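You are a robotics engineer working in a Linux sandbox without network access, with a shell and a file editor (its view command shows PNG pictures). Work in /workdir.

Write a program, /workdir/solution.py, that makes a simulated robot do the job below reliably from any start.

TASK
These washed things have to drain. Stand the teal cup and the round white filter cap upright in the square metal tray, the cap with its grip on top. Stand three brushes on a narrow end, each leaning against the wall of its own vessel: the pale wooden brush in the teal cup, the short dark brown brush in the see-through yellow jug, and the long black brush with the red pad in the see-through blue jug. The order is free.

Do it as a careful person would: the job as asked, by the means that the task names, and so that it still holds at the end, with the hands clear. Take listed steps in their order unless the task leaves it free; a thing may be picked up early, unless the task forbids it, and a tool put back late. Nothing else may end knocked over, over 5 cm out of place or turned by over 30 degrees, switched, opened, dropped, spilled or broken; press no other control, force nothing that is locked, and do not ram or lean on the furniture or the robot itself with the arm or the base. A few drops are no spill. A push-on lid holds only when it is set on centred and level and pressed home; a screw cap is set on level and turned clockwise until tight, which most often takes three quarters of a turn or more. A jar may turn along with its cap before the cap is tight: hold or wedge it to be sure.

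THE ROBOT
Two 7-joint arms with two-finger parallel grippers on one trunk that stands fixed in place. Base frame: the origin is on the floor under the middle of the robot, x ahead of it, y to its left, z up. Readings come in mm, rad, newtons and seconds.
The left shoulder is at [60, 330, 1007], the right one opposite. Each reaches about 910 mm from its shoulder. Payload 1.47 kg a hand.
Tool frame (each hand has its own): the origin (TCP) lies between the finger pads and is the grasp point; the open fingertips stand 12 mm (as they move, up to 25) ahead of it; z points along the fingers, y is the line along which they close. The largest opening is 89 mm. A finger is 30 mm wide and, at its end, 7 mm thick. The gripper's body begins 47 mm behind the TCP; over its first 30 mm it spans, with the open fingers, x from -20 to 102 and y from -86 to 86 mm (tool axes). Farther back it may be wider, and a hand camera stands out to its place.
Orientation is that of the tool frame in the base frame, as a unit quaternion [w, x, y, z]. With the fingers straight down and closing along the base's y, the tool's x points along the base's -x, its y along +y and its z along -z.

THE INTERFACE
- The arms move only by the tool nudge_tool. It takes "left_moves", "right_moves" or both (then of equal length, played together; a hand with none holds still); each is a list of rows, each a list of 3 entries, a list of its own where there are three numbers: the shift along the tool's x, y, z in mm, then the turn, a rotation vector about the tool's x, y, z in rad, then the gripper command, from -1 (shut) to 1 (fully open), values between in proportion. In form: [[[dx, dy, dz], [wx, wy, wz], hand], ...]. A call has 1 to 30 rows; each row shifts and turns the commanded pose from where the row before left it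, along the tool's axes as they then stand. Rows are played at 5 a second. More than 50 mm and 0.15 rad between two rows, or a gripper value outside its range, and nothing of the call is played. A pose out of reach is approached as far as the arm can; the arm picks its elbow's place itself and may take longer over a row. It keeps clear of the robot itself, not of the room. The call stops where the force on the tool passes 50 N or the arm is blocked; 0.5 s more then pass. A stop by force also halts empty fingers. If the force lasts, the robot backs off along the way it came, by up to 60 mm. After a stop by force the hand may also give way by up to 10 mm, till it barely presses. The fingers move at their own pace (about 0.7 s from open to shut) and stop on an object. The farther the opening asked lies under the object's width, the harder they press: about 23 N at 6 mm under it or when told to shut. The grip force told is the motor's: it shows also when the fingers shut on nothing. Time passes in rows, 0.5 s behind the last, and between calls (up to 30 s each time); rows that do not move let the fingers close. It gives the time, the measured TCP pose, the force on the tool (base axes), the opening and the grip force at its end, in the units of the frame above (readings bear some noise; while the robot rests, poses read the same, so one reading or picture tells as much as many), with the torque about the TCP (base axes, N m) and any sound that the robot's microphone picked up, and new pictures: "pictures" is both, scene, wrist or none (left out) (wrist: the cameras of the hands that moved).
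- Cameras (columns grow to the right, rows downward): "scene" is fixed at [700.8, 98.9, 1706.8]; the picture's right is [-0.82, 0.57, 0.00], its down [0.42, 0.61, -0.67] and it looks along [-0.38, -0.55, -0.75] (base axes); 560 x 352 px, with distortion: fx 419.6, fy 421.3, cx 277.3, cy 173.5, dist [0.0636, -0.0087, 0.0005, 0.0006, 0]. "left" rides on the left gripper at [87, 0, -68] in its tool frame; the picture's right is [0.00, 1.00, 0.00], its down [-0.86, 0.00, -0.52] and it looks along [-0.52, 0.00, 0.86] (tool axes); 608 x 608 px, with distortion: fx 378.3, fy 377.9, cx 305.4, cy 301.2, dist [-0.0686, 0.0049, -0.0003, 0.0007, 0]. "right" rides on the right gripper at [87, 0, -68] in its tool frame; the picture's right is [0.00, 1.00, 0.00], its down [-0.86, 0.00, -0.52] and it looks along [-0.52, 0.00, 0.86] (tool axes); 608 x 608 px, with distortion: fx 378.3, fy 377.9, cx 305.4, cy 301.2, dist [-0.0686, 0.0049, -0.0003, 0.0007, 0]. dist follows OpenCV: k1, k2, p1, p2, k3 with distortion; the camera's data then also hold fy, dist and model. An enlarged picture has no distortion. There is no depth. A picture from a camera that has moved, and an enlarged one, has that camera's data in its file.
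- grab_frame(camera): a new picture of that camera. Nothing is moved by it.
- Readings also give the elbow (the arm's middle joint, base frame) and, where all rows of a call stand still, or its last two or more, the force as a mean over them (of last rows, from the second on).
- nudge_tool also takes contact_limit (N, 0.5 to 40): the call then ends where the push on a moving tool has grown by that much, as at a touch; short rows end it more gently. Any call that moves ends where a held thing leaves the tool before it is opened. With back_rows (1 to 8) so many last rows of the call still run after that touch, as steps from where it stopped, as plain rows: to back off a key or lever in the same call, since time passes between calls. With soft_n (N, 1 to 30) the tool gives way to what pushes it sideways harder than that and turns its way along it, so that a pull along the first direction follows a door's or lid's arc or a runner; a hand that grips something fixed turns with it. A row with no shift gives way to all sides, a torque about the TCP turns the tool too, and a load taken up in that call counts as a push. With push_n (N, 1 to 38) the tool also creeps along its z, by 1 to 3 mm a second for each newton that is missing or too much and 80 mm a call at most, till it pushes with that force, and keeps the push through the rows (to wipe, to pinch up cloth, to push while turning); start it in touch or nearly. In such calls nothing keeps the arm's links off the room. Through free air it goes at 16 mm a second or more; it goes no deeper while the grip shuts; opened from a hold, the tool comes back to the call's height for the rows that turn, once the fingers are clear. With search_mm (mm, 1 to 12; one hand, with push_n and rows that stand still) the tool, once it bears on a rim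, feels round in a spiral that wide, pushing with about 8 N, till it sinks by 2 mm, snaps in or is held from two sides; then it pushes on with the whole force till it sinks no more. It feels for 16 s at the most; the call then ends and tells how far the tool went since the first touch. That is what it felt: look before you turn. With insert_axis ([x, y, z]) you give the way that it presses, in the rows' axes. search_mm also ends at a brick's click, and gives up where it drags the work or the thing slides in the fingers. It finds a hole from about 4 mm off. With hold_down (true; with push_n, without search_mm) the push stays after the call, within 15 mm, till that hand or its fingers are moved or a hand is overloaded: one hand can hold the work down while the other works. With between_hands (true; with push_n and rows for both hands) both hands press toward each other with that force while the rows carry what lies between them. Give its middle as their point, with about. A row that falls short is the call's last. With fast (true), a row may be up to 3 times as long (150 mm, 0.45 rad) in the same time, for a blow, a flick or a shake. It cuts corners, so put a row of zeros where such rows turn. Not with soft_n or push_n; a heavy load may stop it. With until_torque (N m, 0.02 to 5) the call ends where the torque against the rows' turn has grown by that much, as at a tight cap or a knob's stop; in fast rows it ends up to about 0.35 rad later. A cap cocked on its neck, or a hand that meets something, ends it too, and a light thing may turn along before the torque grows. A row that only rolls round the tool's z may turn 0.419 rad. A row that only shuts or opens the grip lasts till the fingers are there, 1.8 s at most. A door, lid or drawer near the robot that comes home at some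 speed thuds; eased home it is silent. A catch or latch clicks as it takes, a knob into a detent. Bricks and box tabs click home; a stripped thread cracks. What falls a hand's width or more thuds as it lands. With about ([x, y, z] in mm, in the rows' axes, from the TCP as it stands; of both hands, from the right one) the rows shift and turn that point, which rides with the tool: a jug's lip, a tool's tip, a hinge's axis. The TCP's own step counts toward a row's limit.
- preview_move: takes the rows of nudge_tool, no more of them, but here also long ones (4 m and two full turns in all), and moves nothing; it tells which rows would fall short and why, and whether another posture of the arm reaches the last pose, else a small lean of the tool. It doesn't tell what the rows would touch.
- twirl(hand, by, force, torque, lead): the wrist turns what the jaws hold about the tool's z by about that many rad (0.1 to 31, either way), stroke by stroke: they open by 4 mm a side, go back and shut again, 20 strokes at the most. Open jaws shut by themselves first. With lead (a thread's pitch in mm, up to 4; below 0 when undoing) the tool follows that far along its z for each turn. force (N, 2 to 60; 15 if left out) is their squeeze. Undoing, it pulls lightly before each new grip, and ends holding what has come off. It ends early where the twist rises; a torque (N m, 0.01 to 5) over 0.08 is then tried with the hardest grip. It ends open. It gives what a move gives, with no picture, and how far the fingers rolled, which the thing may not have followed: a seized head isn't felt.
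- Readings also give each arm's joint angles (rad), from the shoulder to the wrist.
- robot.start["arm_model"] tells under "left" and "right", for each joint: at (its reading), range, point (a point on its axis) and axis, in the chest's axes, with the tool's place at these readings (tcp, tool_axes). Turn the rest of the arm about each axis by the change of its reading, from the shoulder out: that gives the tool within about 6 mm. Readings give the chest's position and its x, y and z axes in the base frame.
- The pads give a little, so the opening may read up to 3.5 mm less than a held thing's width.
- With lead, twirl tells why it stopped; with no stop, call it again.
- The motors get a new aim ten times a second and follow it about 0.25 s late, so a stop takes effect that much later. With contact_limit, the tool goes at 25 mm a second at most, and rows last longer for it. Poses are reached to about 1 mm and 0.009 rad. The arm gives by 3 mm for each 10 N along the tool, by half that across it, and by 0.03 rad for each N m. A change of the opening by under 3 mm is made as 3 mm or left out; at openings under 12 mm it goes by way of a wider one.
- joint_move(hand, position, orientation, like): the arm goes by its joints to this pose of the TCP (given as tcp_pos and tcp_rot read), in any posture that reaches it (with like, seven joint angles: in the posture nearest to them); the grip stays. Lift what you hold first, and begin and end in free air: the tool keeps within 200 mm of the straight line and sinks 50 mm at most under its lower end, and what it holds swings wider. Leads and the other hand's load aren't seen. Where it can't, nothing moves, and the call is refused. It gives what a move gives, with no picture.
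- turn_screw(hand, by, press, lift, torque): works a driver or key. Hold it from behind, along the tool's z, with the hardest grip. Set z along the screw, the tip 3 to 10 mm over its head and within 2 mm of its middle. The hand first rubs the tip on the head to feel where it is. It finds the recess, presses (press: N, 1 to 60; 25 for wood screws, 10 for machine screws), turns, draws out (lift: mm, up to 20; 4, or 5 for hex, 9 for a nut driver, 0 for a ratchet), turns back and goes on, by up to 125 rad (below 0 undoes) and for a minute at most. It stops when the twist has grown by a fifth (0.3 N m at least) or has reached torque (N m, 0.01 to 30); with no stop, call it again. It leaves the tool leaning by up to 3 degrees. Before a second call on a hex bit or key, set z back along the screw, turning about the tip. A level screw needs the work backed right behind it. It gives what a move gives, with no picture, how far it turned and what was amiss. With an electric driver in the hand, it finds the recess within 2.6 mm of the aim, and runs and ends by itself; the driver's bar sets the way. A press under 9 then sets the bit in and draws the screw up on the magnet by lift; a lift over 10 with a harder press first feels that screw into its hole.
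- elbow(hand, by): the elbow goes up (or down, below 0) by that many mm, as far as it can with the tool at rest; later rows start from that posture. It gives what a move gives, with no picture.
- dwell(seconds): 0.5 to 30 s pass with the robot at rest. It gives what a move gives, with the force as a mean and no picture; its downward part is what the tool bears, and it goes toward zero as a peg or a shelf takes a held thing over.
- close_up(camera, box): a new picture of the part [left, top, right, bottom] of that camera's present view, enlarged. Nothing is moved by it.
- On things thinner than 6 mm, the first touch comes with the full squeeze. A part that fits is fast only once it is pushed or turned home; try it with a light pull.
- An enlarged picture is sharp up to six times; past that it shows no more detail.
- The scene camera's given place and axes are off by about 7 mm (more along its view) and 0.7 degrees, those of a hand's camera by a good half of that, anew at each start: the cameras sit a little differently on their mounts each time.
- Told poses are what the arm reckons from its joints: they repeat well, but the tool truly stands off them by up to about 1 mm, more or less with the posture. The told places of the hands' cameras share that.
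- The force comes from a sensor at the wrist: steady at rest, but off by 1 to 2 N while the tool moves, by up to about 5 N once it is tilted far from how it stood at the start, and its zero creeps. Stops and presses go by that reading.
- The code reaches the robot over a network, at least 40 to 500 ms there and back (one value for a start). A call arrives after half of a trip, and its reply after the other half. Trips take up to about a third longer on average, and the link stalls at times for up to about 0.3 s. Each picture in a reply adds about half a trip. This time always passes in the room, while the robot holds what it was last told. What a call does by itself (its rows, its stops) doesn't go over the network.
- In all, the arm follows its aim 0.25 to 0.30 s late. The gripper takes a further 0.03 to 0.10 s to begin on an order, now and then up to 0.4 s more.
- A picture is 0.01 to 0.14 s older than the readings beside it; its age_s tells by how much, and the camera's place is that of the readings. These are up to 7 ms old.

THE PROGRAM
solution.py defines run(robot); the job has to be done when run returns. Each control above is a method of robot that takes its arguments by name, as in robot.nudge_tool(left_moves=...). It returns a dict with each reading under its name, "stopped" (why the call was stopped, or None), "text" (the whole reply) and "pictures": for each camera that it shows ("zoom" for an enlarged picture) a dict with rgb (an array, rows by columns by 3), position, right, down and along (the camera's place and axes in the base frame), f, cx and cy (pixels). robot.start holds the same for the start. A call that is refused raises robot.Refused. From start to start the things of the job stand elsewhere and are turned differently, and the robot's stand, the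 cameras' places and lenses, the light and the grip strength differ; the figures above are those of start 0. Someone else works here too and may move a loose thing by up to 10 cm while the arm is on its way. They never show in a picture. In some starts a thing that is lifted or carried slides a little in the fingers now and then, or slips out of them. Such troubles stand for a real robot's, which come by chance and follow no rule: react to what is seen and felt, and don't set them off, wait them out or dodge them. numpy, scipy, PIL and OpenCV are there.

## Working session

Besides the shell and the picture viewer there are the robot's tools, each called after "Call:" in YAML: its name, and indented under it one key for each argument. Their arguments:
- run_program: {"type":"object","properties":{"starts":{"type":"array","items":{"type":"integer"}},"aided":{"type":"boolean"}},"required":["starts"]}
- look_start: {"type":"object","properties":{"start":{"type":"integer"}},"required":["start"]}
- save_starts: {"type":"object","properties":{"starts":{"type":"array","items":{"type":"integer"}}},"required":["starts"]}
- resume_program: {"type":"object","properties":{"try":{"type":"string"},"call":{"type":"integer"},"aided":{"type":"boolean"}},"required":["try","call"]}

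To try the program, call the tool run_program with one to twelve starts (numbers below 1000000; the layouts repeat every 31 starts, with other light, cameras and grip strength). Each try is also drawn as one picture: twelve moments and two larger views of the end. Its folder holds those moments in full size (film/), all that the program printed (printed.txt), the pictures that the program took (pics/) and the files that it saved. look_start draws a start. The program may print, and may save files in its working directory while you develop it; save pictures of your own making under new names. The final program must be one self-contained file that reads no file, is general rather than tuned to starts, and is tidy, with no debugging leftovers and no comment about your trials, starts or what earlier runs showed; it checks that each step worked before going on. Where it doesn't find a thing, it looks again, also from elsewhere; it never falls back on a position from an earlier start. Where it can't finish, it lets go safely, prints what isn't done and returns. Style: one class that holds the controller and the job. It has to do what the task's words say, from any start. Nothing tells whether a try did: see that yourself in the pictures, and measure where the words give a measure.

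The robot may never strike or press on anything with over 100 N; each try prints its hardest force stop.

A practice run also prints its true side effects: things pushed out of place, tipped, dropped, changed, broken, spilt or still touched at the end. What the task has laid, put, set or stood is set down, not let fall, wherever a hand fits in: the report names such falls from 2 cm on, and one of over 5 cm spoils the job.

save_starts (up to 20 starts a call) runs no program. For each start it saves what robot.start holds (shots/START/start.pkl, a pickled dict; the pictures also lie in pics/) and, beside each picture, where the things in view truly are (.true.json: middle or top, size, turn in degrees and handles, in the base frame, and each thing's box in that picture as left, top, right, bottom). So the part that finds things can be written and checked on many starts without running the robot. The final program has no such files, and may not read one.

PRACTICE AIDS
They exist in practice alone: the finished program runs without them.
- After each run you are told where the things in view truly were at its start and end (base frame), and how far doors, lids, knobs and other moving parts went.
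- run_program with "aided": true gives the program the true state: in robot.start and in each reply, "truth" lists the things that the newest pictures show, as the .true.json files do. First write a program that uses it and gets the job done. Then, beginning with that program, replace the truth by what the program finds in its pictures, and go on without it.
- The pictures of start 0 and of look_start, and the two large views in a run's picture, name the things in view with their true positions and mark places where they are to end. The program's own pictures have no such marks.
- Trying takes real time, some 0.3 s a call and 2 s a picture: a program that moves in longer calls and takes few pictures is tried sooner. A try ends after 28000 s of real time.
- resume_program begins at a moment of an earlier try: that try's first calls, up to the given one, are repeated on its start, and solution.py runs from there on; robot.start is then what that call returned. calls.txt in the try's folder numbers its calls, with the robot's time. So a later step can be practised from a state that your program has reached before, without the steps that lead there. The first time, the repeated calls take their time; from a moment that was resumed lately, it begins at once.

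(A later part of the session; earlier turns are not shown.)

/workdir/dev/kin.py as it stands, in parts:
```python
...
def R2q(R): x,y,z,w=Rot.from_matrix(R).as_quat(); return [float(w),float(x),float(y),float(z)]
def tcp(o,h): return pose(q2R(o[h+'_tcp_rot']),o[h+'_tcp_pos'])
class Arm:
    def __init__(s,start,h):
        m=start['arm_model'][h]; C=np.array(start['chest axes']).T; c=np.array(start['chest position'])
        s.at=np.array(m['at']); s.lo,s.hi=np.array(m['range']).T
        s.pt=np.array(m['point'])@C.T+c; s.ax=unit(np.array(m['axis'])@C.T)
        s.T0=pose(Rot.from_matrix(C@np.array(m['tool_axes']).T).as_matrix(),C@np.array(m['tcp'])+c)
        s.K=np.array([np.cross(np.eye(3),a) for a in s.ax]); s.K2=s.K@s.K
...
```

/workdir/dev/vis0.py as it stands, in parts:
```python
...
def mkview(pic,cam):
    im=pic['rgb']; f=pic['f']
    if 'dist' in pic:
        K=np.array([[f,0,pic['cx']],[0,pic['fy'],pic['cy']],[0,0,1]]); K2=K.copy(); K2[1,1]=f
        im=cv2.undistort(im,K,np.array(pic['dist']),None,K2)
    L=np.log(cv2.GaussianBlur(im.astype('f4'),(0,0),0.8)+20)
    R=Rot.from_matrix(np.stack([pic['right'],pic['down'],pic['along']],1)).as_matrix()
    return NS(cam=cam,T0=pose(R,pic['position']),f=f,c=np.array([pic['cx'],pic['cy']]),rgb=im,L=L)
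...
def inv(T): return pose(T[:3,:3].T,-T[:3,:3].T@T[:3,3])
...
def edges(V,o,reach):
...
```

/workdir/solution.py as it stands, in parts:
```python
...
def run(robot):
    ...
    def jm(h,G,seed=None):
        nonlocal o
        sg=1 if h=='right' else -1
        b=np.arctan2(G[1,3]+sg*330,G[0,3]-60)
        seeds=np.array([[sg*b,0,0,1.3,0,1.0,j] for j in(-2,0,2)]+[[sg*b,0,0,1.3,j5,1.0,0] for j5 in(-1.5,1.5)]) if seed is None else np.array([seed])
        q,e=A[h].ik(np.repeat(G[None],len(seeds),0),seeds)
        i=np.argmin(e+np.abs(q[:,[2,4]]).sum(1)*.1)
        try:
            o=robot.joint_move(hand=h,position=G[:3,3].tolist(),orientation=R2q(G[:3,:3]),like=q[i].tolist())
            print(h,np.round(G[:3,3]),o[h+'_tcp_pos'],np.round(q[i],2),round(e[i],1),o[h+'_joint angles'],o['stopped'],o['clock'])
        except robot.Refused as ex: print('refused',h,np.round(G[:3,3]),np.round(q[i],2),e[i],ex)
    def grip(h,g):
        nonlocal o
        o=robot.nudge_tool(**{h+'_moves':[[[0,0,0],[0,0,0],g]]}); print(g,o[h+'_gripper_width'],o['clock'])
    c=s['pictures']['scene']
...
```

```bash
cd /workdir; mkdir -p src; cat > src/10_shapes.py <<'E'
"""Stand the washed things up to drain.

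Each thing has a small 3D model. The models are matched to the outlines in the
cameras' pictures, which gives the things' poses, the counter's height and the
cameras' mounting errors. Grasps and placings are then chosen among many
candidates by reach and clearance, and every step is checked by sight and touch.

Units are mm and rad. A pose is a 4x4 matrix. A thing's own frame has its origin
in the middle of its foot, x along its length (or toward its handle) and z up.
"""
from itertools import product
from types import SimpleNamespace as Record

import cv2
import numpy as np
from scipy.spatial import ConvexHull, cKDTree
from scipy.spatial.transform import Rotation

X, Y, Z = np.eye(3)
DEG = np.pi / 180


# ---------------------------------------------------------------- geometry

def unit(v):
    return v / np.linalg.norm(v, axis=-1, keepdims=True)


def pose(rotation, place):
    T = np.eye(4)
    T[:3, :3], T[:3, 3] = rotation, place
    return T


def shift(v):
    return pose(np.eye(3), v)


def turn(axis, angle):
    return pose(Rotation.from_rotvec(axis * angle).as_matrix(), 0)


def twist(step):
    """The pose for a shift step[:3] and a rotation vector step[3:]."""
    return pose(Rotation.from_rotvec(step[3:]).as_matrix(), step[:3])


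def frame(y, z, place):
    return pose(np.stack([np.cross(y, z), y, z], axis=1), place)


def inverse(T):
    return np.linalg.inv(T)


def carry(T, points):
    """Points moved by a pose, or by each of a stack of poses."""
    moved = points @ np.swapaxes(T[..., :3, :3], -1, -2)
    return moved + (T[:3, 3] if T.ndim == 2 else T[..., None, :3, 3])


def apart(A, B):
    """Distance and angle between two poses."""
    cosine = (np.trace(A[:3, :3].T @ B[:3, :3]) - 1) / 2
    return np.linalg.norm(A[:3, 3] - B[:3, 3]), np.arccos(np.clip(cosine, -1, 1))


def between(A, B, step, angle):
    """Poses on the straight way from A to B, with B but without A."""
    spin = Rotation.from_matrix(A[:3, :3].T @ B[:3, :3]).as_rotvec()
    way = B[:3, 3] - A[:3, 3]
    n = int(np.ceil(max(np.linalg.norm(way) / step, np.linalg.norm(spin) / angle, 1)))
    return [shift(way * k / n) @ A @ turn(spin, k / n) for k in range(1, n + 1)]


# ------------------------------------------------------------------ shapes

def ring(half_x, half_y, corner, z, at=(0, 0), n=5):
    """Corners of a level rectangle with rounded corners."""
    a = np.linspace(0, np.pi / 2, n)
    quarter = np.c_[half_x - corner * (1 - np.cos(a)), half_y - corner * (1 - np.sin(a))]
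    xy = np.vstack([quarter, quarter[::-1] * [-1, 1], -quarter, quarter[::-1] * [1, -1]])
    return np.c_[xy + at, np.full(len(xy), z)]


def disc(radius, z, at=(0, 0)):
    return ring(radius, radius, radius, z, at, n=9)


def block(half_x, half_y, corner, low, high, edge, at=(0, 0)):
    """Corners of a block with rounded upright corners and rounded edges."""
    return np.vstack([ring(half_x - a * edge, half_y - a * edge, max(corner - a * edge, 0.1),
                           z + sign * b * edge, at)
                      for z, sign in ((low, 1), (high, -1)) for a, b in ((0, 1), (0.29, 0.29), (1, 0))])


def box(low, high):
    return np.array(list(product(*zip(low, high))), float)


def rod(a, b, radius):
    """Corners of a round bar that lies in the x-z plane."""
    t = np.linspace(0, 2 * np.pi, 12, endpoint=False)[:, None]
    circle = radius * (np.cos(t) * unit(np.cross(np.subtract(b, a), Y)) + np.sin(t) * Y)
    return np.vstack([a + circle, b + circle])


def planes(corners):
    return np.unique(ConvexHull(corners).equations.round(3), axis=0)


def part(corners, colour=None, kind="solid"):
    """A convex part: 'solid', 'open' at the top, 'clear' and open, or a mere 'line'."""
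    corners = np.vstack(corners)
    return Record(corners=corners, colour=colour, kind=kind,
                  planes=planes(corners) if kind in ("solid", "open") else None)


def skin(corners, step, lid=True):
    """Points spread over the surface of a convex body."""
    hull, points = ConvexHull(corners), []
    for triangle, plane in zip(corners[hull.simplices], hull.equations):
        if lid or plane[2] < 0.99:
            n = int(np.linalg.norm(triangle - np.roll(triangle, 1, 0), axis=1).max() / step * 1.5) + 1
            a, b = np.triu_indices(n + 1)
            points.append(np.c_[a, b - a, n - b] @ triangle / n)
    return thin(np.vstack(points), step)


def thin(points, step):
    cells = np.floor(points / step).astype(np.int64) @ [1 << 40, 1 << 20, 1]
    return points[np.unique(cells, return_index=True)[1]]


def model(parts, inside=None, symmetry=1, step=2.5):
    """A thing: its parts, its hollow, and points on its surface for clearance checks."""
    points = [skin(p.corners, step, p.kind == "solid") for p in parts if p.kind != "line"]
    thing = Record(parts=parts, symmetry=symmetry)
    if inside is not None:
        inside = np.vstack(inside)
        points.append(skin(inside, step, lid=False))
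        thing.walls = planes(inside)[abs(planes(inside)[:, 2]) < 0.9]
        thing.floor, thing.rim = inside[:, 2].min(), inside[:, 2].max()
    thing.points = np.vstack(points)
    thing.coarse = thin(thing.points, 7)
    low, high = thing.points.min(0), thing.points.max(0)
    thing.middle, thing.radius = (low + high) / 2, np.linalg.norm(high - low) / 2
    return thing


def short_brush(half, colour):
    return model([part(block(half, 18, 11, 18, 42, 5), colour),
                  part(box([8 - half, -11.5, 0], [half - 8, 11.5, 19]), "bristle")], symmetry=2)


def jug(foot, top, height, reach, low, high, colour):
    return model([part([disc(foot, 0), disc(top, height)], "clear " + colour, "clear"),
                  part(disc(top, height), None, "line"),
                  part(rod([reach - 2, 0, low + 5], [reach, 0, high - 5], 5.3), colour),
                  part(rod([top - 1, 0, high], [reach - 5, 0, high], 5.3), colour),
                  part(rod([foot + 2, 0, low], [reach - 7, 0, low], 5.3), colour)],
                 inside=[disc(foot - 2, 3), disc(top - 2, height)])


def pump_bottle(y, colour):
    return [part([ring(52, 64, 30, 6, (0, y)), ring(52, 64, 30, 150, (0, y)),
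                  ring(42, 52, 30, 170, (0, y)), disc(18, 182, (0, y))], colour),
            part(box([-18, y - 18, 180], [18, y + 18, 234]), kind="solid"),
            part(box([-124, y - 7, 203], [0, y + 7, 230]), kind="solid")]


def column(x, y, radius, height):
    return part([disc(radius, 0, (x, y)), disc(radius, height, (x, y))])


CUP, CAP, TRAY = "teal cup", "filter cap", "metal tray"
PALE, BROWN, LONG = "pale wooden brush", "dark brown brush", "long black brush"
YELLOW, BLUE = "yellow jug", "blue jug"

MODELS = {
    CUP: model([part([ring(61, 37.5, 17, 0, n=3), ring(66.5, 42, 20, 66, n=3)], "teal", "open"),
                part(ring(63, 38.5, 17, 66, n=3), None, "line")],
               inside=[ring(57.5, 34, 14, 3, n=3), ring(63, 38.5, 17, 66, n=3)], symmetry=2),
    CAP: model([part([disc(29, 0), disc(29, 13)], "white"),
                part(block(26, 5, 2, 12, 37.5, 1.2), "white")], symmetry=2),
    TRAY: model([part([ring(98, 98, 15, 0), ring(99, 99, 18.5, 44)], None, "open"),
                 part(ring(98, 98, 17.5, 44), None, "line")],
                inside=[ring(95, 95, 14, 2), ring(97, 97, 17, 44)], symmetry=4, step=3.5),
    PALE: short_brush(60, "tan"),
    BROWN: short_brush(50, "brown"),
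    LONG: model([part([block(63.5, 29.5, 14, 0, 17.5, 3, (-59, 0)), block(3, 11, 3, 0, 17.5, 2, (20, 0))], "black"),
                 part(block(53.5, 11, 8, 0, 17, 3, (68.5, 0)), "black"),
                 part(box([-113.5, -24.5, 17], [-10, 24.5, 20]), "red")]),
    YELLOW: jug(38.5, 44, 100, 77, 25, 87, "yellow"),
    BLUE: jug(43.5, 49.5, 115, 84, 28, 100, "blue"),
}

# What else stands on the counter, seen from the middle pump bottle; x points to the wall.
FURNITURE = model(
    pump_bottle(180, "blue") + pump_bottle(0, "pink") + pump_bottle(-180, "white")
    + [column(-261, -351, 36, 55), column(19, -381, 46, 215), column(-102, -441, 46, 215),
       column(-221, -522, 46, 215), column(-391, -564, 46, 215), column(-165, 547, 56, 120),
       part(box([-250, 535, 0], [-200, 570, 115])), part(box([-175, 535, 150], [-145, 620, 270])),
       part(box([-310, 610, 0], [-20, 850, 310]))], step=7)
COUNTER_EDGE, BACK_WALL = -477, 115
CUPBOARD_FRONT, CUPBOARD_BOTTOM = -245, 590

VESSEL = {CUP: TRAY, CAP: TRAY, PALE: CUP, BROWN: YELLOW, LONG: BLUE}

# How far a brush is leant; above 0 it leans with its bristles (or its plain back) to the wall.
LEANS = {PALE: (18 * DEG,), BROWN: (16 * DEG,), LONG: (15 * DEG, -15 * DEG)}


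# -------------------------------------------------------------------- hand

HANDS = ("left", "right")
OPEN = 89.0


def fingertip(opening):
    """How far the fingertips stand ahead of the TCP."""
    return np.sqrt(55 ** 2 - max(opening / 2 - 9, 0) ** 2) - 30


def hand_balls(opening):
    """Balls (x, y, z, radius, wanted clearance) that fill the gripper, in the tool frame."""
    tip, y = fingertip(opening), opening / 2
    hinge = np.array([0, y + 10, tip - 46])
    knuckle = np.array([0, np.interp(opening, [0, 49, 89], [47, 66, 79]),
                        np.interp(opening, [0, 49, 89], [-46, -54, -67])])
    side = [(x, y + 3.5, tip - z, 3.5, 3) for x in np.linspace(-13, 13, 5) for z in np.linspace(3, 37, 6)]
    side += [(x, y + 6.5, tip - z, 6, 3) for x in (-3.5, 3.5) for z in (14, 22, 30, 38)]
    side += [(*(hinge + [x, 0, 0]), 7, 4) for x in (-8, 0, 8)]
    side += [(*(hinge + (knuckle - hinge) * k), 9, 6) for k in (0.3, 0.55, 0.8, 1)]
    side += [(0, knuckle[1] - 14, knuckle[2] - 12, 9, 6), (-8, y, tip - 58, 8, 5), (8, y, tip - 58, 8, 5)]
    side += [(x, y, -59, 13, 7) for x in (-9, 9) for y in (9, 24, 39)]
    side += [(0, 12, -78, 26, 9), (0, 30, -78, 26, 9), (0, 25, -103, 31, 10), (0, 19, -128, 37, 10)]
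    side = np.array(side)
    middle = [(0, 0, z, 43, 12) for z in (-160, -190, -220, -255)]
    middle += [(91, 0, -80, 20, 10), (72, 0, -100, 9, 8), (55, 0, -112, 9, 8),
               (-45, 0, -100, 23, 8), (0, -45, -165, 14, 10)]
    return np.vstack([side, side * [1, -1, 1, 1, 1], middle])

E
cat > src/30_arm.py <<'E'

# --------------------------------------------------------------------- job

class Drainer:
    """Looks, plans and moves till the five things stand where they can drain."""

    def __init__(self, robot):
        self.robot = robot
        self.state = robot.start
        self.arms = {hand: self.read_arm(hand) for hand in HANDS}
        self.grip = {hand: OPEN for hand in HANDS}  # the opening asked of each hand
        self.mounts = {camera: np.zeros(6) for camera in ("scene", *HANDS)}  # the cameras' errors
        self.table = 900.0  # the counter's height, till it is measured
        self.room = None    # pose of the counter's furniture
        self.at = {}        # pose of each thing that is not in a hand
        self.load = None    # the thing in a hand: name, hand, and pose in the tool frame

    # ---------------------------------------------------------- kinematics

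    def read_arm(self, hand):
        told = self.state["arm_model"][hand]
        chest = pose(np.array(self.state["chest axes"]).T, self.state["chest position"])
        axes = unit(np.array(told["axis"]) @ chest[:3, :3].T)
        points = carry(chest, np.array(told["point"]))
        tool = Rotation.from_matrix(np.array(told["tool_axes"]).T).as_matrix()
        low, high = np.array(told["range"]).T
        return Record(zero=np.array(told["at"]), low=low, high=high, axes=axes, points=points,
                      cross=np.array([np.cross(np.eye(3), a) for a in axes]),
                      tool=chest @ pose(tool, told["tcp"]), shoulder=points[0])

    def tool(self, hand):
        w, x, y, z = self.state[hand + "_tcp_rot"]
        return pose(Rotation.from_quat([x, y, z, w]).as_matrix(), self.state[hand + "_tcp_pos"])

    def joints(self, hand):
        return np.array(self.state[hand + "_joint angles"])

    def width(self, hand):
        return self.state[hand + "_gripper_width"]

    def forward(self, hand, q):
        """Tool poses, joint points and joint axes for rows of joint angles."""
        arm, q = self.arms[hand], np.atleast_2d(q)
        T, points, axes = np.tile(np.eye(4), (len(q), 1, 1)), [], []
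        for j in range(7):
            points.append(T[:, :3, :3] @ arm.points[j] + T[:, :3, 3])
            axes.append(T[:, :3, :3] @ arm.axes[j])
            angle, K = (q[:, j] - arm.zero[j])[:, None, None], arm.cross[j]
            T[:, :3, :3] = T[:, :3, :3] @ (np.eye(3) + np.sin(angle) * K + (1 - np.cos(angle)) * (K @ K))
            T[:, :3, 3] = points[-1] - T[:, :3, :3] @ arm.points[j]
        return T @ arm.tool, np.stack(points, 1), np.stack(axes, 1)

    def solve(self, hand, goals, q, steps=14, tidy=False):
        """Joint angles near q for the goals, and whether they reach; tidy keeps the elbow up."""
        arm = self.arms[hand]
        q = np.broadcast_to(q, (len(goals), 7)).copy()
        low, high = arm.low + 0.12, arm.high - 0.12
        low[3], high[3], low[5] = 0.62, 2.7, -1.35
        for k in range(steps + 1):
            T, points, axes = self.forward(hand, q)
            spin = Rotation.from_matrix(goals[:, :3, :3] @ T[:, :3, :3].transpose(0, 2, 1)).as_rotvec()
            error = np.hstack([(goals[:, :3, 3] - T[:, :3, 3]) / 300, spin])
            if k == steps:
                return q, np.linalg.norm(error, axis=1) < 0.004
            J = np.concatenate([np.cross(axes, T[:, None, :3, 3] - points) / 300, axes], axis=2)
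            wish = np.zeros_like(q)
            if k < steps - 4:
                wish = 0.5 * (np.clip(q, low + 0.25, high - 0.25) - q)
                wish[:, 2] -= 0.3 * tidy * q[:, 2]
            rest = error - np.einsum("nj,njk->nk", wish, J)
            gram = J.transpose(0, 2, 1) @ J + 0.001 * np.eye(6)
            step = wish + (J @ np.linalg.solve(gram, rest[..., None]))[..., 0]
            q += step * np.minimum(1, 0.5 / (abs(step).max(1, keepdims=True) + 1e-9))
            if tidy and k < steps // 2:
                q[:, 6] = (q[:, 6] + np.pi) % (2 * np.pi) - np.pi
                q[:, :6] = np.clip(q[:, :6], low[:6], high[:6])
            else:
                q = np.clip(q, low, high)

    def postures(self, hand, goals):
        """The easiest posture for each goal, and whether there is one."""
        arm = self.arms[hand]
        way = goals[:, :3, 3] - 200 * goals[:, :3, 2] - arm.shoulder
        wrists = np.array([[0, 1.2], [0, -0.3], [1.2, 0.9], [-1.2, 0.9]])
        q = np.zeros((len(goals), len(wrists), 7))
        q[..., 0] = arm.axes[0, 2] * np.arctan2(way[:, 1], way[:, 0])[:, None]
        q[..., 1], q[..., 3], q[..., 4:6] = 0.2, 1.4, wrists
        q, goals = q.reshape(-1, 7), np.repeat(goals, len(wrists), axis=0)
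        T, _, axes = self.forward(hand, q)
        roll = np.einsum("nij,nik->njk", T[:, :3, :3], goals[:, :3, :3])
        q[:, 6] = (np.arctan2(roll[:, 1, 0] - roll[:, 0, 1], roll[:, 0, 0] + roll[:, 1, 1])
                   * np.sign((axes[:, 6] * T[:, :3, 2]).sum(1)))
        q, ok = self.solve(hand, goals, q, steps=22, tidy=True)
        best = (self.strain(q) + 99 * ~ok).reshape(-1, len(wrists)).argmin(1)
        best += np.arange(len(best)) * len(wrists)
        return q[best], ok[best]

    @staticmethod
    def strain(q):
        """How awkward a posture is: stretched, folded, twisted or near a joint's end."""
        def over(value, limit):
            return np.maximum(value - limit, 0)
        return (4 * over(1.0, q[..., 3]) + 2 * over(q[..., 3], 2.4) + 0.3 * abs(q[..., 2])
                + 1.5 * over(abs(q[..., 2]), 1.0) + 0.1 * abs(q[..., 4]) + over(abs(q[..., 4]), 1.9)
                + 2 * over(-q[..., 5], 1.0) + 0.05 * abs(q[..., 6]) + 2 * over(abs(q[..., 6]), 2.5))

    def reach_left(self, hand, goals):
        """A quick upper bound on how much farther the arm could stretch at the goals."""
        way = goals[..., :3, 3] - 247 * goals[..., :3, 2] - self.arms[hand].shoulder
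        along = (way * goals[..., :3, 2]).sum(-1)
        across = np.sqrt(np.maximum((way ** 2).sum(-1) - along ** 2, 0))
        return 649 - np.hypot(along, across - 76)

    # ----------------------------------------------------------- clearance

    def obstacles(self, without=()):
        points = [carry(T, MODELS[name].points) for name, T in self.at.items() if name not in without]
        if self.room is not None:
            points.append(carry(self.room, FURNITURE.points))
        return cKDTree(np.vstack(points or [np.zeros(3)]), balanced_tree=False, compact_nodes=False)

    def gaps(self, tree, centres, radii):
        """Free room round each ball, up to about 30 mm."""
        radii = np.broadcast_to(radii, centres.shape[:-1])
        distance = centres[..., 2] - self.table
        for group, bound in ((radii < 15, 40), (radii >= 15, 100)):
            near = tree.query(centres[group], distance_upper_bound=bound)[0]
            distance[group] = np.minimum(distance[group], np.minimum(near, bound))
        if self.room is not None:
            depth, _, height = np.moveaxis(carry(inverse(self.room), centres), -1, 0)
            cupboard = np.maximum(CUPBOARD_FRONT - depth, CUPBOARD_BOTTOM - height)
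            distance = np.minimum(distance, np.minimum(BACK_WALL - depth, cupboard))
        return distance - radii

    def hand_room(self, tree, tools, opening):
        """For each tool pose, the gripper's least clearance as a share of what is wanted."""
        balls = hand_balls(opening)
        return (self.gaps(tree, carry(tools, balls[:, :3]), balls[:, 3]) / balls[:, 4]).min(-1)

    def arm_balls(self, hand, q):
        _, points, axes = self.forward(hand, q)
        wrist, elbow = points[:, 5], points[:, 3]
        back = axes[:, 4] * np.sign(((elbow - wrist) * axes[:, 4]).sum(1, keepdims=True))
        centres = [wrist, wrist + 48 * axes[:, 5], wrist - 48 * axes[:, 5], elbow]
        centres += [wrist + back * d for d in (70, 140, 210, 280)]
        return np.stack(centres, 1), np.array([48, 44, 44, 65, 62, 55, 55, 60])

    def arm_room(self, tree, hand, q):
        return self.gaps(tree, *self.arm_balls(hand, q)).min(-1) / 15

    def load_room(self, tree, name, poses):
        return self.gaps(tree, carry(poses, MODELS[name].coarse), 2).min(-1) / 6

    # -------------------------------------------------------------- moving

    def play(self, hand, poses, still=1, **options):
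        """Lead the tool through the poses. Returns None, or why it stopped on the way."""
        command = 2 * self.grip[hand] / OPEN - 1
        poses = list(poses)
        poses += (poses[-1:] or [self.tool(hand)]) * still
        while poses:
            rows, last = [], self.tool(hand)
            while poses and len(rows) < 30:
                way = between(last, poses[0], 48, 0.145)
                if len(way) == 1:
                    poses.pop(0)
                step, last = inverse(last) @ way[0], way[0]
                rows.append([step[:3, 3].tolist(), Rotation.from_matrix(step[:3, :3]).as_rotvec().tolist(), command])
            self.state = self.robot.nudge_tool(**{hand + "_moves": rows}, **options)
            if self.state["stopped"]:
                return self.state["stopped"]
        return None

    def line(self, hand, *goals, step=25, **options):
        poses = [self.tool(hand)]
        for goal in goals:
            poses += between(poses[-1], goal, step, step / 200)
        return self.play(hand, poses[1:], **options)

    def set_grip(self, hand, opening):
        self.grip[hand] = opening
        self.play(hand, [], still=2)

    def route(self, hand, goal):
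        """A way from here to the posture goal: its tool poses, and how far it is from being clear."""
        tree, start = self.obstacles(), self.joints(hand)
        ends = self.forward(hand, [start, goal])[0]
        inward = unit((self.arms[hand].shoulder - ends[:, :3, 3]) * [1, 1, 0])
        options = list(product((0, 50, 100, 160, 230), (0, 70, 160, 280)))
        vias = []
        for q, T, back in zip((start, goal), ends, inward):
            raised = np.array([shift(up * Z + far * back) @ T for up, far in options])
            reached, ok = self.solve(hand, raised, q, steps=20)
            vias.append([(up + far, via) for (up, far), via, good in zip(options, reached, ok) if good] or [(0, q)])
        load = self.load if self.load and self.load.hand == hand else None
        opening = self.width(hand) if load else max(self.width(hand), self.grip[hand])

        def room(q):
            tools = self.forward(hand, q)[0]
            least = np.minimum(self.hand_room(tree, tools, opening), self.arm_room(tree, hand, q))
            return np.minimum(least, self.load_room(tree, load.name, tools @ load.pose)) if load else least

        def leg(a, b):
            n = int(abs(b - a) @ [45, 45, 25, 35, 18, 20, 12]) + 2
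            return np.linspace(a, b, min(n, 60))

        def shortfall(q, ease_from=()):
            """Missing clearance along q; near the route's own ends less is asked."""
            places, wanted = self.forward(hand, q)[0][:, :3, 3], np.full(len(q), 3.0)
            for k in ease_from:
                away = np.linalg.norm(places - ends[k, :3, 3], axis=1)
                wanted = np.minimum(wanted, at_ends[k] - 0.3 + away / 45)
            return np.maximum(wanted - room(q), 0).max()

        at_ends = room(np.array([start, goal]))
        outs = [(shortfall(leg(start, via), (0, 1)), far, via) for far, via in vias[0]]
        ins = [(shortfall(leg(via, goal), (0, 1)), far, via) for far, via in vias[1]]
        pairs = sorted(product(outs, ins), key=lambda p: 600 * max(p[0][0], p[1][0]) + p[0][1] + p[1][1])
        best = (np.inf,)
        for (bad_out, _, a), (bad_in, _, b) in pairs[:90]:
            if max(bad_out, bad_in) < best[0]:
                bad = max(bad_out, bad_in, shortfall(leg(a, b), (0, 1)))
                if bad < best[0]:
                    best = (bad, a, b)
            if best[0] < 0.05:
                break
        bad, a, b = best
        return self.forward(hand, np.vstack([leg(start, a), leg(a, b), leg(b, goal)]))[0], bad

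    def travel(self, hand, goal, posture):
        """Go round the obstacles to the tool pose goal. Returns None, or why it didn't get there."""
        tools, bad = self.route(hand, posture)
        if bad > 2.2:
            return "no clear way"
        poses, step = [self.tool(hand)], 45 if self.load is None else 36
        for T, after in zip(tools, [*tools[1:], goal]):
            distance, angle = apart(poses[-1], after)
            if distance > step or angle > 0.14:
                poses.append(T)
        stop = self.play(hand, poses[1:] + [goal], still=2)
        distance, angle = apart(self.tool(hand), goal)
        if stop is None and (distance > 8 or angle > 0.05):
            return "the arm fell short"
        return stop

    def go(self, hand, goal):
        posture, ok = self.postures(hand, goal[None])
        return self.travel(hand, goal, posture[0]) if ok[0] else "out of reach"

    def rest_pose(self, hand):
        """Fingers down in front of the hand's own shoulder, clear of the work."""
        shoulder = self.arms[hand].shoulder
        return frame(-Y, -Z, [shoulder[0] + 270, shoulder[1], self.table + 330])

    def park(self, hand):
        """Take the empty hand to its rest pose and untwist the arm there."""
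        goal = self.rest_pose(hand)
        posture = self.postures(hand, goal[None])[0][0]
        if abs(self.joints(hand) - posture).max() < 0.1:
            return
        if self.tool(hand)[2, 3] < self.table + 290:
            self.travel(hand, goal, posture)
        if abs(self.joints(hand) - posture).max() > 0.25 and self.tool(hand)[2, 3] > self.table + 280:
            x, y, z, w = Rotation.from_matrix(goal[:3, :3]).as_quat().tolist()
            try:
                self.state = self.robot.joint_move(hand=hand, position=goal[:3, 3].tolist(),
                                                   orientation=[w, x, y, z], like=posture.tolist())
            except self.robot.Refused:
                self.travel(hand, goal, posture)

E
cat > src/50_plan.py <<'E'
    # ------------------------------------------------------------ planning

    @staticmethod
    def grasps(name):
        """Ways to hold a thing: the tool's pose in the thing's frame, the width held, and a cost."""
        found = []

        def add(place, closing, down, tilts, width, reach, cost=0.0):
            """The fingertips' middle passes place by reach; tilts turn about the closing line."""
            for tilt, side, k in product(tilts, (1, -1), range(MODELS[name].symmetry)):
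                z = carry(turn(closing, tilt * DEG), down)
                beyond = reach(abs(tilt) * DEG) if callable(reach) else reach
                tool = frame(side * closing, z, place + z * (beyond - fingertip(width)))
                found.append(Record(tool=turn(Z, k * np.pi) @ tool, width=width, cost=cost + abs(tilt) / 200))

        if name == CUP:
            for normal, half, tilts, cost in ((Y, 39.5, range(-45, 46, 15), 0), (X, 64, range(-30, 31, 15), 0.8)):
                closing = unit(normal - 0.07 * Z)
                add(half * normal + 54 * Z, closing, -unit(Z + 0.07 * normal), tilts, 3.5, 15, cost)
        elif name == CAP:
            add(27 * Z, Y, -Z, range(-40, 41, 10), 10, lambda t: (10.5 - 16 * np.sin(t)) / np.cos(t))
        elif name == LONG:
            for x, cost in ((55, 0), (75, 0.2), (95, 0.6)):
                for down in (-Z, Z):
                    add(np.array([x, 0, 8.5]) - 5 * down, Y, down, range(-45, 46, 15), 22,
                        lambda t: (10 - 16 * np.sin(t)) / np.cos(t), cost)
        else:
            half = MODELS[name].points[:, 0].max()
            for inset, cost in ((10, 0.5), (15, 0), (22, 0)):
                add(np.array([half - inset, 0, 31]), Y, -Z, range(25, 66, 10), 36, 13, cost)
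        return found

    def play_in(self, name, T, direction):
        """How far a thing, posed by T in its vessel's frame, can shift back and forth in it."""
        vessel = MODELS[VESSEL[name]]
        points = carry(T, MODELS[name].points)
        points = points[points[:, 2] < vessel.rim]
        if not len(points):
            return -np.inf, np.inf
        spare = -(points @ vessel.walls[:, :3].T + vessel.walls[:, 3]).max(0)
        rate = vessel.walls[:, :3] @ direction
        return (spare / rate)[rate < -0.3].max(), (spare / rate)[rate > 0.3].min()

    def seats(self, name):
        """Ways to put a thing in its vessel: its poses above, inside and at rest, and a cost."""
        vessel, thing, found = MODELS[VESSEL[name]], MODELS[name], []
        if name in LEANS:
            toward = Y if VESSEL[name] == CUP else X
            spins = (0, np.pi) if VESSEL[name] == CUP else np.arange(0, 360, 15) * DEG
            for lean in LEANS[name]:
                facing = np.sign(lean) * toward

                def stood(angle, lift):
                    T = turn(np.cross(Z, toward), angle) @ frame(np.cross(-facing, Z), -facing, 0)
                    T = shift((vessel.floor + lift - carry(T, thing.points)[:, 2].min()) * Z) @ T
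                    return shift(np.mean(self.play_in(name, T, toward)) * toward) @ T

                inside, rest = stood(0.45 * abs(lean), 9), stood(abs(lean), 0)
                above = shift((vessel.rim - vessel.floor + 13) * Z) @ inside
                for spin, k in product(spins, range(thing.symmetry)):
                    way = self.at[VESSEL[name]] @ turn(Z, spin) @ [above, inside, rest] @ turn(Z, k * np.pi)
                    found.append(Record(way=way, cost=0.0))
            return found
        other = CAP if name == CUP else CUP
        for x, y, spin in product(range(-54, 55, 18), range(-54, 55, 18), range(0, 360, 30 if name == CAP else 15)):
            T = shift([x, y, vessel.floor]) @ turn(Z, spin * DEG)
            foot = carry(T, thing.parts[0].corners)
            spare = -(foot @ vessel.walls[:, :3].T + vessel.walls[:, 3]).max()
            if spare < 8:
                continue
            if not self.is_in(other) and self.room_beside(name, T) < 10:
                continue
            rest = self.at[TRAY] @ T
            lifts = (vessel.rim + 22, 9, 0)
            found.append(Record(way=np.array([shift(up * Z) @ rest for up in lifts]), cost=max(14 - spare, 0) / 10))
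        return found

    @staticmethod
    def room_beside(name, T):
        """The gap left between the cup and the cap in the tray if one of them is posed by T."""
        corners = np.array([[x, y, 0] for x in (-54, 54) for y in (-54, 54)])
        if name == CUP:
            return np.linalg.norm(np.maximum(abs(carry(inverse(T), corners))[:, :2] - [67, 42], 0), axis=1).max() - 29
        return abs(T[:2, 3]).max() + 44 - 42 - 29

    def is_in(self, name):
        if name not in self.at or VESSEL[name] not in self.at:
            return False
        vessel = MODELS[VESSEL[name]]
        points = carry(inverse(self.at[VESSEL[name]]) @ self.at[name], MODELS[name].coarse)
        low = points[points[:, 2] < vessel.floor + 12]
        return len(low) > 0 and (low @ vessel.walls[:, :3].T + vessel.walls[:, 3]).max() < 8

    def judge(self, hand, tools, room):
        """Postures along each row of tool poses and the row's cost, given the gripper's room on it."""
        tree = self.obstacles()
        q, ok = self.postures(hand, tools[:, 0])
        chain = [q]
        for k in range(1, tools.shape[1]):
            q, reached = self.solve(hand, tools[:, k], q)
            ok &= reached
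            chain.append(q)
        chain = np.stack(chain, 1)
        room = np.minimum(room, self.arm_room(tree, hand, chain.reshape(-1, 7)).reshape(len(q), -1).min(1))
        cost = self.strain(chain).max(1) + 0.3 * abs(np.diff(chain, axis=1)).max(2).sum(1)
        cost += 2.5 * np.maximum(1 - room, 0) + 0.5 * np.maximum(3 - room, 0)
        return chain, np.where(ok & (room > 0.15), cost, np.inf)

    def takings(self, name, hand):
        """The grasps by which a hand can take a thing as it lies."""
        everything, others, found = self.obstacles(), self.obstacles(without=[name]), []
        for grasp in self.grasps(name):
            tool = self.at[name] @ grasp.tool
            if tool[2, 2] > -0.2 or self.reach_left(hand, tool) < 5:
                continue
            options = []
            for spare, rise in product((26, 16), (0, 1)):
                back = unit(rise * Z - tool[:3, 2])
                tools = np.array([shift(back * d) @ tool for d in (75, 55, 40, 28, 18, 9, 0)])
                opening = grasp.width + spare
                room = self.hand_room(everything, tools, opening).min()
                options.append((min(room, 3) + spare / 15 - 0.1 * rise, room, opening, tools[0]))
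            _, room, opening, before = max(options, key=lambda option: option[0])
            closed = self.gaps(others, *np.split(carry(tool, hand_balls(grasp.width)[:, :3]), [3], axis=1)[:1],
                               hand_balls(grasp.width)[:, 3]).min()
            if room > 0.15 and closed > 1:
                found.append(Record(hand=hand, grasp=grasp, opening=opening, room=room,
                                    tools=np.array([before, tool, shift(45 * Z) @ tool])))
        if found:
            chains, costs = self.judge(hand, np.array([t.tools for t in found]), np.array([t.room for t in found]))
            for taking, chain, cost in zip(found, chains, costs):
                taking.postures, taking.cost = chain, cost + taking.grasp.cost
        return [taking for taking in found if np.isfinite(taking.cost)]

    def placing(self, name, hand, holds, seats):
        """The best pair of a hold (tool in the thing's frame, width, posture, cost) and a seat."""
        if not holds or not seats:
            return None
        ways = np.array([seat.way for seat in seats])
        tree, loose = self.obstacles(without=[name]), self.obstacles(without=[name, VESSEL[name]])
        sweep = np.array([[way[0], shift((way[0] - way[1])[:3, 3] / 2) @ way[1], way[1], way[2]] for way in ways])
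        free = np.minimum(*(self.load_room(loose, name, shift(30 * Z) @ sweep[:, 2:]).min(1),
                            self.load_room(loose, name, sweep[:, :2]).min(1)))
        seat_cost = np.array([seat.cost for seat in seats]) + np.where(free > 0.6, 0.5 * np.maximum(3 - free, 0), np.inf)
        tools = sweep[None] @ np.array([hold.tool for hold in holds])[:, None, None]
        reach = self.reach_left(hand, tools).min(2)
        base = np.array([hold.cost for hold in holds])[:, None] + seat_cost
        low = (tools[:, :, 3, 2, 3] < self.at[VESSEL[name]][2, 3] + MODELS[VESSEL[name]].rim - 25) & (name in LEANS)
        guess = np.where((reach < 4) | low | (tools[:, :, 3, 2, 2] > 0.3), np.inf, base + np.maximum(45 - reach, 0) / 20)
        order = np.argsort(guess, axis=None)[:min(np.isfinite(guess).sum(), 900)]
        best = None
        for first in range(0, len(order), 150):
            pairs = np.transpose(np.unravel_index(order[first:first + 150], guess.shape))
            if best and best.cost < guess[tuple(pairs[0])] + 1:
                break
            rows, rooms, kept = [], [], []
            for h, s in pairs:
                hold, way = holds[h], tools[h, s]
                opening = hold.width + 9
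                room = self.hand_room(tree, way[1:], hold.width).min()
                if room < 0.15:
                    continue
                backs = [unit(rise * Z - way[3, :3, 2]) for rise in (0, 1)]
                leaving = np.array([[shift(back * d) @ way[3] for d in (0, 10, 22, 36, 60)] for back in backs])
                away = self.hand_room(tree, leaving, opening).min(1)
                rooms.append(min(room, away.max() + 0.3))
                rows.append([way[0], way[2], way[3], leaving[away.argmax(), -1]])
                kept.append((h, s))
            if not kept:
                continue
            chains, costs = self.judge(hand, np.array(rows), np.array(rooms))
            for (h, s), row, chain, cost, room in zip(kept, rows, chains, costs, rooms):
                cost += base[h, s] + 0.08 * abs(chain[0] - holds[h].posture).sum()
                if np.isfinite(cost) and (best is None or cost < best.cost):
                    best = Record(hold=holds[h], seat=seats[s], tools=row, postures=chain, cost=cost, room=room)
        return best

    def plan(self, name):
        """The best way to take a thing such that it can then be placed, or None."""
        seats, plans = self.seats(name), []
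        for hand in HANDS:
            holds = [Record(tool=t.grasp.tool, width=t.grasp.width, posture=t.postures[-1], cost=t.cost, taking=t)
                     for t in self.takings(name, hand)]
            plans.append(self.placing(name, hand, holds, seats))
        return min(filter(None, plans), key=lambda plan: plan.cost, default=None)

E
cat > dev/build.sh <<'E'
#!/bin/bash
cd /workdir; cat src/*.py > dev/core.py
E
chmod +x dev/build.sh; dev/build.sh
cat > dev/truthworld.py <<'E'
import sys; sys.path.insert(0,'/workdir/dev')
import json,pickle
from core import *
NAMES={'steam water cup':CUP,'pump filter':CAP,'steel tray':TRAY,'collar brush':PALE,'suede brush':BROWN,'clothes brush':LONG,'measuring jug':YELLOW,'catch jug':BLUE}
def tpose(t):
    n=NAMES[t['name']]; off={YELLOW:17,BLUE:17.5}.get(n,0)
    return shift([*t['centre'][:2],t['foot_top_z'][0]+0.3])@turn(Z,t['yaw']*DEG)@shift([-off,0,0])
def truth_of(i):
    T={}
    for c in ['scene','left','right']:
        for t in json.load(open(f'/workdir/shots/{i}/pics/000_{c}.true.json'))['things']:
            if t['name'] in NAMES: T[NAMES[t['name']]]=tpose(t)
    return T
E
cat > dev/rooms.py <<'E'
# room pose for each saved start from the blue/pink bottles in the scene picture (development aid)
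from truthworld import *
import vis0
from scipy.optimize import minimize
out={}
for i in range(40):
    s=pickle.load(open(f'/workdir/shots/{i}/start.pkl','rb')); T=truth_of(i)
    V=vis0.mkview(s['pictures']['scene'],'scene'); L=V.L
    a=L[...,0]-L[...,1]; b=L[...,2]-L[...,1]; a-=np.median(a); b-=np.median(b)
    blue=cv2.GaussianBlur(((a<-.3)&(b>.2)).astype('f4'),(0,0),2); pink=cv2.GaussianBlur(((a>.18)&(b>.0)&(L[...,0]>4.7)).astype('f4'),(0,0),2)
    P=skin(FURNITURE.parts[3].corners,25); Q=(P-[0,0,90])*1.25+[0,0,90]
    z=T[TRAY][2,3]; y0=np.arctan2(T[LONG][1,0],T[LONG][0,0])-np.pi/2
    def f(x):
        C=shift([x[0],x[1],z])@turn(Z,x[2]/200); r=0
        for m,dy in((blue,180),(pink,0)):
            Xc=carry(inverse(V.T0)@C,P+[0,dy,0]); uv=V.f*Xc[:,:2]/Xc[:,2:]+V.c
            k=np.zeros(m.shape,'u1'); cv2.fillConvexPoly(k,cv2.convexHull((uv*16).astype('i4')),255,cv2.LINE_AA,4); r+=((m-.3)*k/255).sum()
        return -r
    x0=np.r_[carry(shift(T[LONG][:3,3])@turn(Z,y0),np.array([420,-80,0.]))[:2],y0*200]
    x=minimize(f,x0,method='Nelder-Mead',options=dict(initial_simplex=x0+np.vstack([np.zeros(3),30*np.eye(3)]),xatol=.5,fatol=.5)).x
    C=out[i]=shift([x[0],x[1],z])@turn(Z,x[2]/200)
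    if i%3==0: print(i,np.round([x[0],x[1],x[2]/200/DEG,y0/DEG]),' '.join(f"{n.split()[0][:4]}{np.round((inverse(C)@T[n])[:2,3]).astype(int)}" for n in MODELS))
pickle.dump(out,open('/workdir/dev/rooms.pkl','wb'))
E
cd dev; time python3 rooms.py
```

```text
0 [ 651. -737.  -42.  -43.] teal[-329   89] filt[-360 -144] meta[-212  -94] pale[-468 -127] dark[-321  183] long[-438  104] yell[-285  323] blue[-195  145]
3 [ 990. -232.   -3.   -4.] teal[-316   68] filt[-427 -138] meta[-208 -181] pale[-354  -52] dark[-304  207] long[-426   82] yell[-249  356] blue[-149  180]
6 [ 944. -267.   -6.   -7.] teal[-307   58] filt[-428 -167] meta[-189 -124] pale[-390 -101] dark[-316  156] long[-417   72] yell[-259  395] blue[-143  125]
9 [ 941. -122.    1.   -1.] teal[-298   72] filt[-375 -163] meta[-177 -158] pale[-383  -86] dark[-304  228] long[-408   88] yell[-237  422] blue[-125   84]
12 [1016.  -17.    5.    6.] teal[-302   33] filt[-387 -212] meta[-181 -192] pale[-409 -127] dark[-296  150] long[-411   43] yell[-191  298] blue[-120  106]
15 [748. 690.  52.  51.] teal[-317   84] filt[-447 -158] meta[-224 -149] pale[-402  -73] dark[-307  244] long[-427  100] yell[-197  406] blue[-173  123]
18 [746. 615.  45.  44.] teal[-337   43] filt[-484 -180] meta[-220 -139] pale[-391 -144] dark[-341  190] long[-446   58] yell[-266  362] blue[-156  126]
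21 [937. -55.   2.   1.] teal[-297   22] filt[-422 -187] meta[-207 -188] pale[-390 -103] dark[-320  178] long[-419   70] yell[-247  396] blue[-179  128]
24 [ 723. -650.  -37.  -38.] teal[-291   53] filt[-335 -186] meta[-172 -174] pale[-375 -106] dark[-304  156] long[-401   68] yell[-220  387] blue[-159  109]
27 [991. -89.   5.   4.] teal[-302   71] filt[-374 -178] meta[-202 -118] pale[-383  -88] dark[-328  207] long[-413   84] yell[-244  422] blue[-153  131]
30 [ 950. -147.   -4.   -3.] teal[-311    5] filt[-421 -196] meta[-217 -206] pale[-396 -122] dark[-306  128] long[-428   51] yell[-252  340] blue[-148   72]
33 [ 975. -217.    0.   -3.] teal[-322   93] filt[-443 -131] meta[-210  -92] pale[-409  -63] dark[-274  255] long[-431  111] yell[-219  400] blue[-132  112]
36 [1046.  -18.    8.    7.] teal[-318   62] filt[-422 -170] meta[-211 -174] pale[-402  -95] dark[-349  175] long[-428   78] yell[-287  350] blue[-139  142]
39 [ 953. -168.   -0.   -0.] teal[-304   60] filt[-376 -175] meta[-181 -156] pale[-382 -101] dark[-342  219] long[-414   71] yell[-203  357] blue[-168  184]
real	0m3.657s
user	0m2.547s
sys	0m0.431s
```

```bash
cd /workdir/dev; cat > offplan.py <<'E'
from truthworld import *
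import time,sys
rooms=pickle.load(open('/workdir/dev/rooms.pkl','rb'))
def desc(p):
    t=p.hold.taking; zz=lambda T:f"{np.arccos(-T[2,2])/DEG:.0f}"
    return f"{t.hand[0]} c{p.cost:.1f}(take {t.cost:.1f} rm {t.room:.1f} tilt {zz(t.tools[1])} J4 {t.postures[:,3].min():.2f} J7 {t.postures[1,6]:.1f}; put rm {p.room:.1f} tilt {zz(p.tools[2])} J4 {p.postures[:,3].min():.2f} J5 {p.postures[2,4]:.1f} J7 {p.postures[2,6]:.1f})"
for i in map(int,sys.argv[1:]):
    s=pickle.load(open(f'/workdir/shots/{i}/start.pkl','rb'))
    d=Drainer(Record(start=s)); d.at=truth_of(i); d.room=rooms[i]; d.table=d.at[TRAY][2,3]
    for n in (CUP,CAP,PALE,BROWN,LONG):
        t0=time.time(); p=d.plan(n)
        print(i,n[:6],desc(p) if p else 'NONE '+str([len(d.takings(n,h)) for h in HANDS]),f'{time.time()-t0:.1f}s',flush=True)
        if p: d.at[n]=p.seat.way[2]
E
export OMP_NUM_THREADS=1 OPENBLAS_NUM_THREADS=1; time python3 offplan.py 13 5 0 15
```

```text
13 teal c r c1.1(take 0.5 rm 2.6 tilt 4 J4 1.30 J7 0.3; put rm 2.6 tilt 4 J4 1.21 J5 0.0 J7 1.1) 1.7s
13 filter r c2.3(take 1.1 rm 1.5 tilt 20 J4 1.91 J7 1.7; put rm 1.6 tilt 20 J4 1.02 J5 -0.1 J7 0.2) 4.3s
13 pale w r c1.7(take 0.7 rm 2.6 tilt 35 J4 2.08 J7 1.0; put rm 2.6 tilt 37 J4 1.77 J5 0.5 J7 -0.8) 1.1s
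13 dark b l c2.2(take 1.0 rm 2.6 tilt 55 J4 1.87 J7 -1.0; put rm 2.3 tilt 19 J4 1.42 J5 -0.2 J7 -2.4) 1.5s
13 long b r c1.7(take 0.8 rm 1.7 tilt 0 J4 1.59 J7 -0.9; put rm 2.6 tilt 75 J4 1.46 J5 0.1 J7 0.0) 1.3s
5 teal c r c1.5(take 0.6 rm 2.6 tilt 30 J4 1.45 J7 0.4; put rm 2.4 tilt 30 J4 0.95 J5 0.1 J7 -0.0) 1.4s
5 filter r c2.0(take 1.0 rm 1.6 tilt 30 J4 2.10 J7 0.1; put rm 2.1 tilt 30 J4 1.21 J5 -0.2 J7 0.3) 2.0s
5 pale w NONE [24, 24] 0.9s
5 dark b NONE [1, 18] 1.4s
5 long b l c1.9(take 0.9 rm 2.0 tilt 30 J4 1.75 J7 1.6; put rm 2.6 tilt 75 J4 1.10 J5 -0.1 J7 0.2) 1.1s
0 teal c r c1.0(take 0.5 rm 2.6 tilt 4 J4 2.12 J7 0.3; put rm 2.6 tilt 4 J4 1.77 J5 0.1 J7 -0.1) 1.4s
0 filter r c1.7(take 0.9 rm 1.5 tilt 10 J4 2.10 J7 -0.2; put rm 2.6 tilt 10 J4 1.81 J5 0.1 J7 0.4) 2.8s
0 pale w r c1.7(take 0.7 rm 2.6 tilt 35 J4 2.15 J7 -0.5; put rm 2.6 tilt 37 J4 1.64 J5 0.6 J7 -1.9) 0.7s
0 dark b r c3.0(take 1.5 rm 2.6 tilt 45 J4 2.38 J7 -1.1; put rm 1.7 tilt 29 J4 1.72 J5 -0.5 J7 -1.9) 1.0s
0 long b r c1.7(take 0.8 rm 2.0 tilt 30 J4 1.79 J7 -0.5; put rm 2.6 tilt 45 J4 2.03 J5 0.2 J7 -0.2) 0.8s
15 teal c l c1.2(take 0.5 rm 2.6 tilt 4 J4 1.77 J7 0.7; put rm 2.6 tilt 4 J4 1.14 J5 -0.1 J7 -0.6) 1.2s
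15 filter l c1.8(take 1.0 rm 1.5 tilt 10 J4 1.81 J7 0.8; put rm 2.6 tilt 10 J4 1.13 J5 -0.0 J7 0.2) 3.7s
15 pale w l c1.7(take 0.8 rm 2.6 tilt 25 J4 1.08 J7 -2.5; put rm 2.6 tilt 47 J4 1.67 J5 -1.0 J7 -1.5) 0.7s
15 dark b l c2.9(take 1.5 rm 2.6 tilt 45 J4 2.46 J7 1.0; put rm 1.7 tilt 29 J4 1.95 J5 0.6 J7 1.8) 0.9s
15 long b l c2.0(take 1.0 rm 1.9 tilt 15 J4 2.24 J7 2.4; put rm 2.6 tilt 90 J4 1.95 J5 -1.7 J7 2.3) 0.6s/workdir/dev/core.py:555: RuntimeWarning: divide by zero encountered in divide
  return (spare / rate)[rate < -0.3].max(), (spare / rate)[rate > 0.3].min()

real	0m31.399s
user	0m30.694s
sys	0m0.236s
```

```bash
cd /workdir; cat > dev/exp1.py <<'E'
from truthworld import *
import time
rooms=pickle.load(open('/workdir/dev/rooms.pkl','rb'))
class Aided(Drainer):
    def truth(self,show=None):
        o=self.robot.grab_frame(camera='scene')
        for t in o['truth']:
            if t['name'] in NAMES:
                n=NAMES[t['name']]
                if n==show or VESSEL.get(show)==n: print('   truth',{k:v for k,v in t.items() if k!='size'})
                if t['tilt']<3 and not(self.load and self.load.name==n): self.at[n]=tpose(t)
    def say(self,what,hand,stop=None):
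        s=self.state; print(f"  {s['clock']:.1f} {what} stop={stop} p={s[hand+'_tcp_pos']} w={s[hand+'_gripper_width']} g={s[hand+'_grip_force']} F={s[hand+'_ft_force']} q={np.round(self.joints(hand),1)}")
    def snap(self,n):
        c=self.state0['pictures']['scene']; d=self.at[VESSEL[n]][:3,3]+70*Z-c['position']; z=d@c['along']
        cx,cy=c['cx']+c['f']*(d@c['right'])/z, c['cy']+c['f']*(d@c['down'])/z; h=c['f']*(190 if n==LONG else 130)/z
        self.robot.close_up(camera='scene',box=[int(max(0,cx-h*1.3)),int(max(0,cy-h*.8)),int(min(560,cx+h*1.3)),int(min(352,cy+h*.8))])
    def one(self,n):
        p=self.plan(n)
        if not p: print(n,'no plan'); return
        t=p.hold.taking; h=t.hand; print(n,h,round(p.cost,1),'tilts',np.round(np.arccos(-t.tools[1][2,2])/DEG),np.round(np.arccos(-p.tools[2][2,2])/DEG),'grasp',np.round(t.grasp.tool[:3,3]))
        for o in HANDS:
            if o!=h: self.park(o)
        self.grip[h]=t.opening
        self.say('pre',h,self.travel(h,t.tools[0],t.postures[0])); print('     planned',np.round(t.tools[0][:3,3],1),np.round(t.postures[0],1))
        self.say('down',h,self.line(h,t.tools[1],step=12,still=2))
        self.set_grip(h,0); self.say('shut',h)
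        self.load=Record(name=n,hand=h,pose=inverse(self.tool(h))@self.at.pop(n))
        self.say('lift',h,self.line(h,t.tools[2],step=15,still=3)); self.truth(n)
        self.say('above',h,self.travel(h,p.tools[0],p.postures[0])); self.truth(n); print('     planned',np.round(p.tools[0][:3,3],1),np.round(p.postures[0],1))
        self.robot.grab_frame(camera=h)
        self.say('in',h,self.line(h,p.tools[1],step=12,contact_limit=6))
        self.say('lean',h,self.line(h,shift(4*Z)@p.tools[2],step=5))
        self.say('floor',h,self.line(h,shift(-6*Z)@p.tools[2],step=1,contact_limit=3)); print('     dz',self.tool(h)[2,3]-p.tools[2][2,3]); self.truth(n); self.snap(n)
        self.set_grip(h,t.grasp.width+9); self.say('open',h); self.truth(n)
        self.at[n]=self.tool(h)@self.load.pose; self.load=None; keep=self.at[n]
        self.say('away',h,self.line(h,p.tools[3],step=10)); self.truth(n); self.robot.grab_frame(camera=h); self.snap(n)
    def job(self,i):
        self.state0=self.state; self.truth(); self.room=rooms[i]; self.table=self.at[TRAY][2,3]
        for h in HANDS: self.park(h); self.say('park',h)
        for n in (CUP,CAP,PALE,BROWN,LONG): self.one(n)
        for h in HANDS: self.park(h)
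        self.robot.dwell(seconds=10)
        for n in (CAP,PALE,BROWN,LONG): self.truth(n)
E
cat > solution.py <<'E'
import sys; sys.path.insert(0,'/workdir/dev')
import os; os.environ['OMP_NUM_THREADS']='1'; os.environ['OPENBLAS_NUM_THREADS']='1'
from exp1 import *
def run(robot): Aided(robot).job(int(os.getcwd().split('start')[-1]))
E
```

```text
(no output)
```

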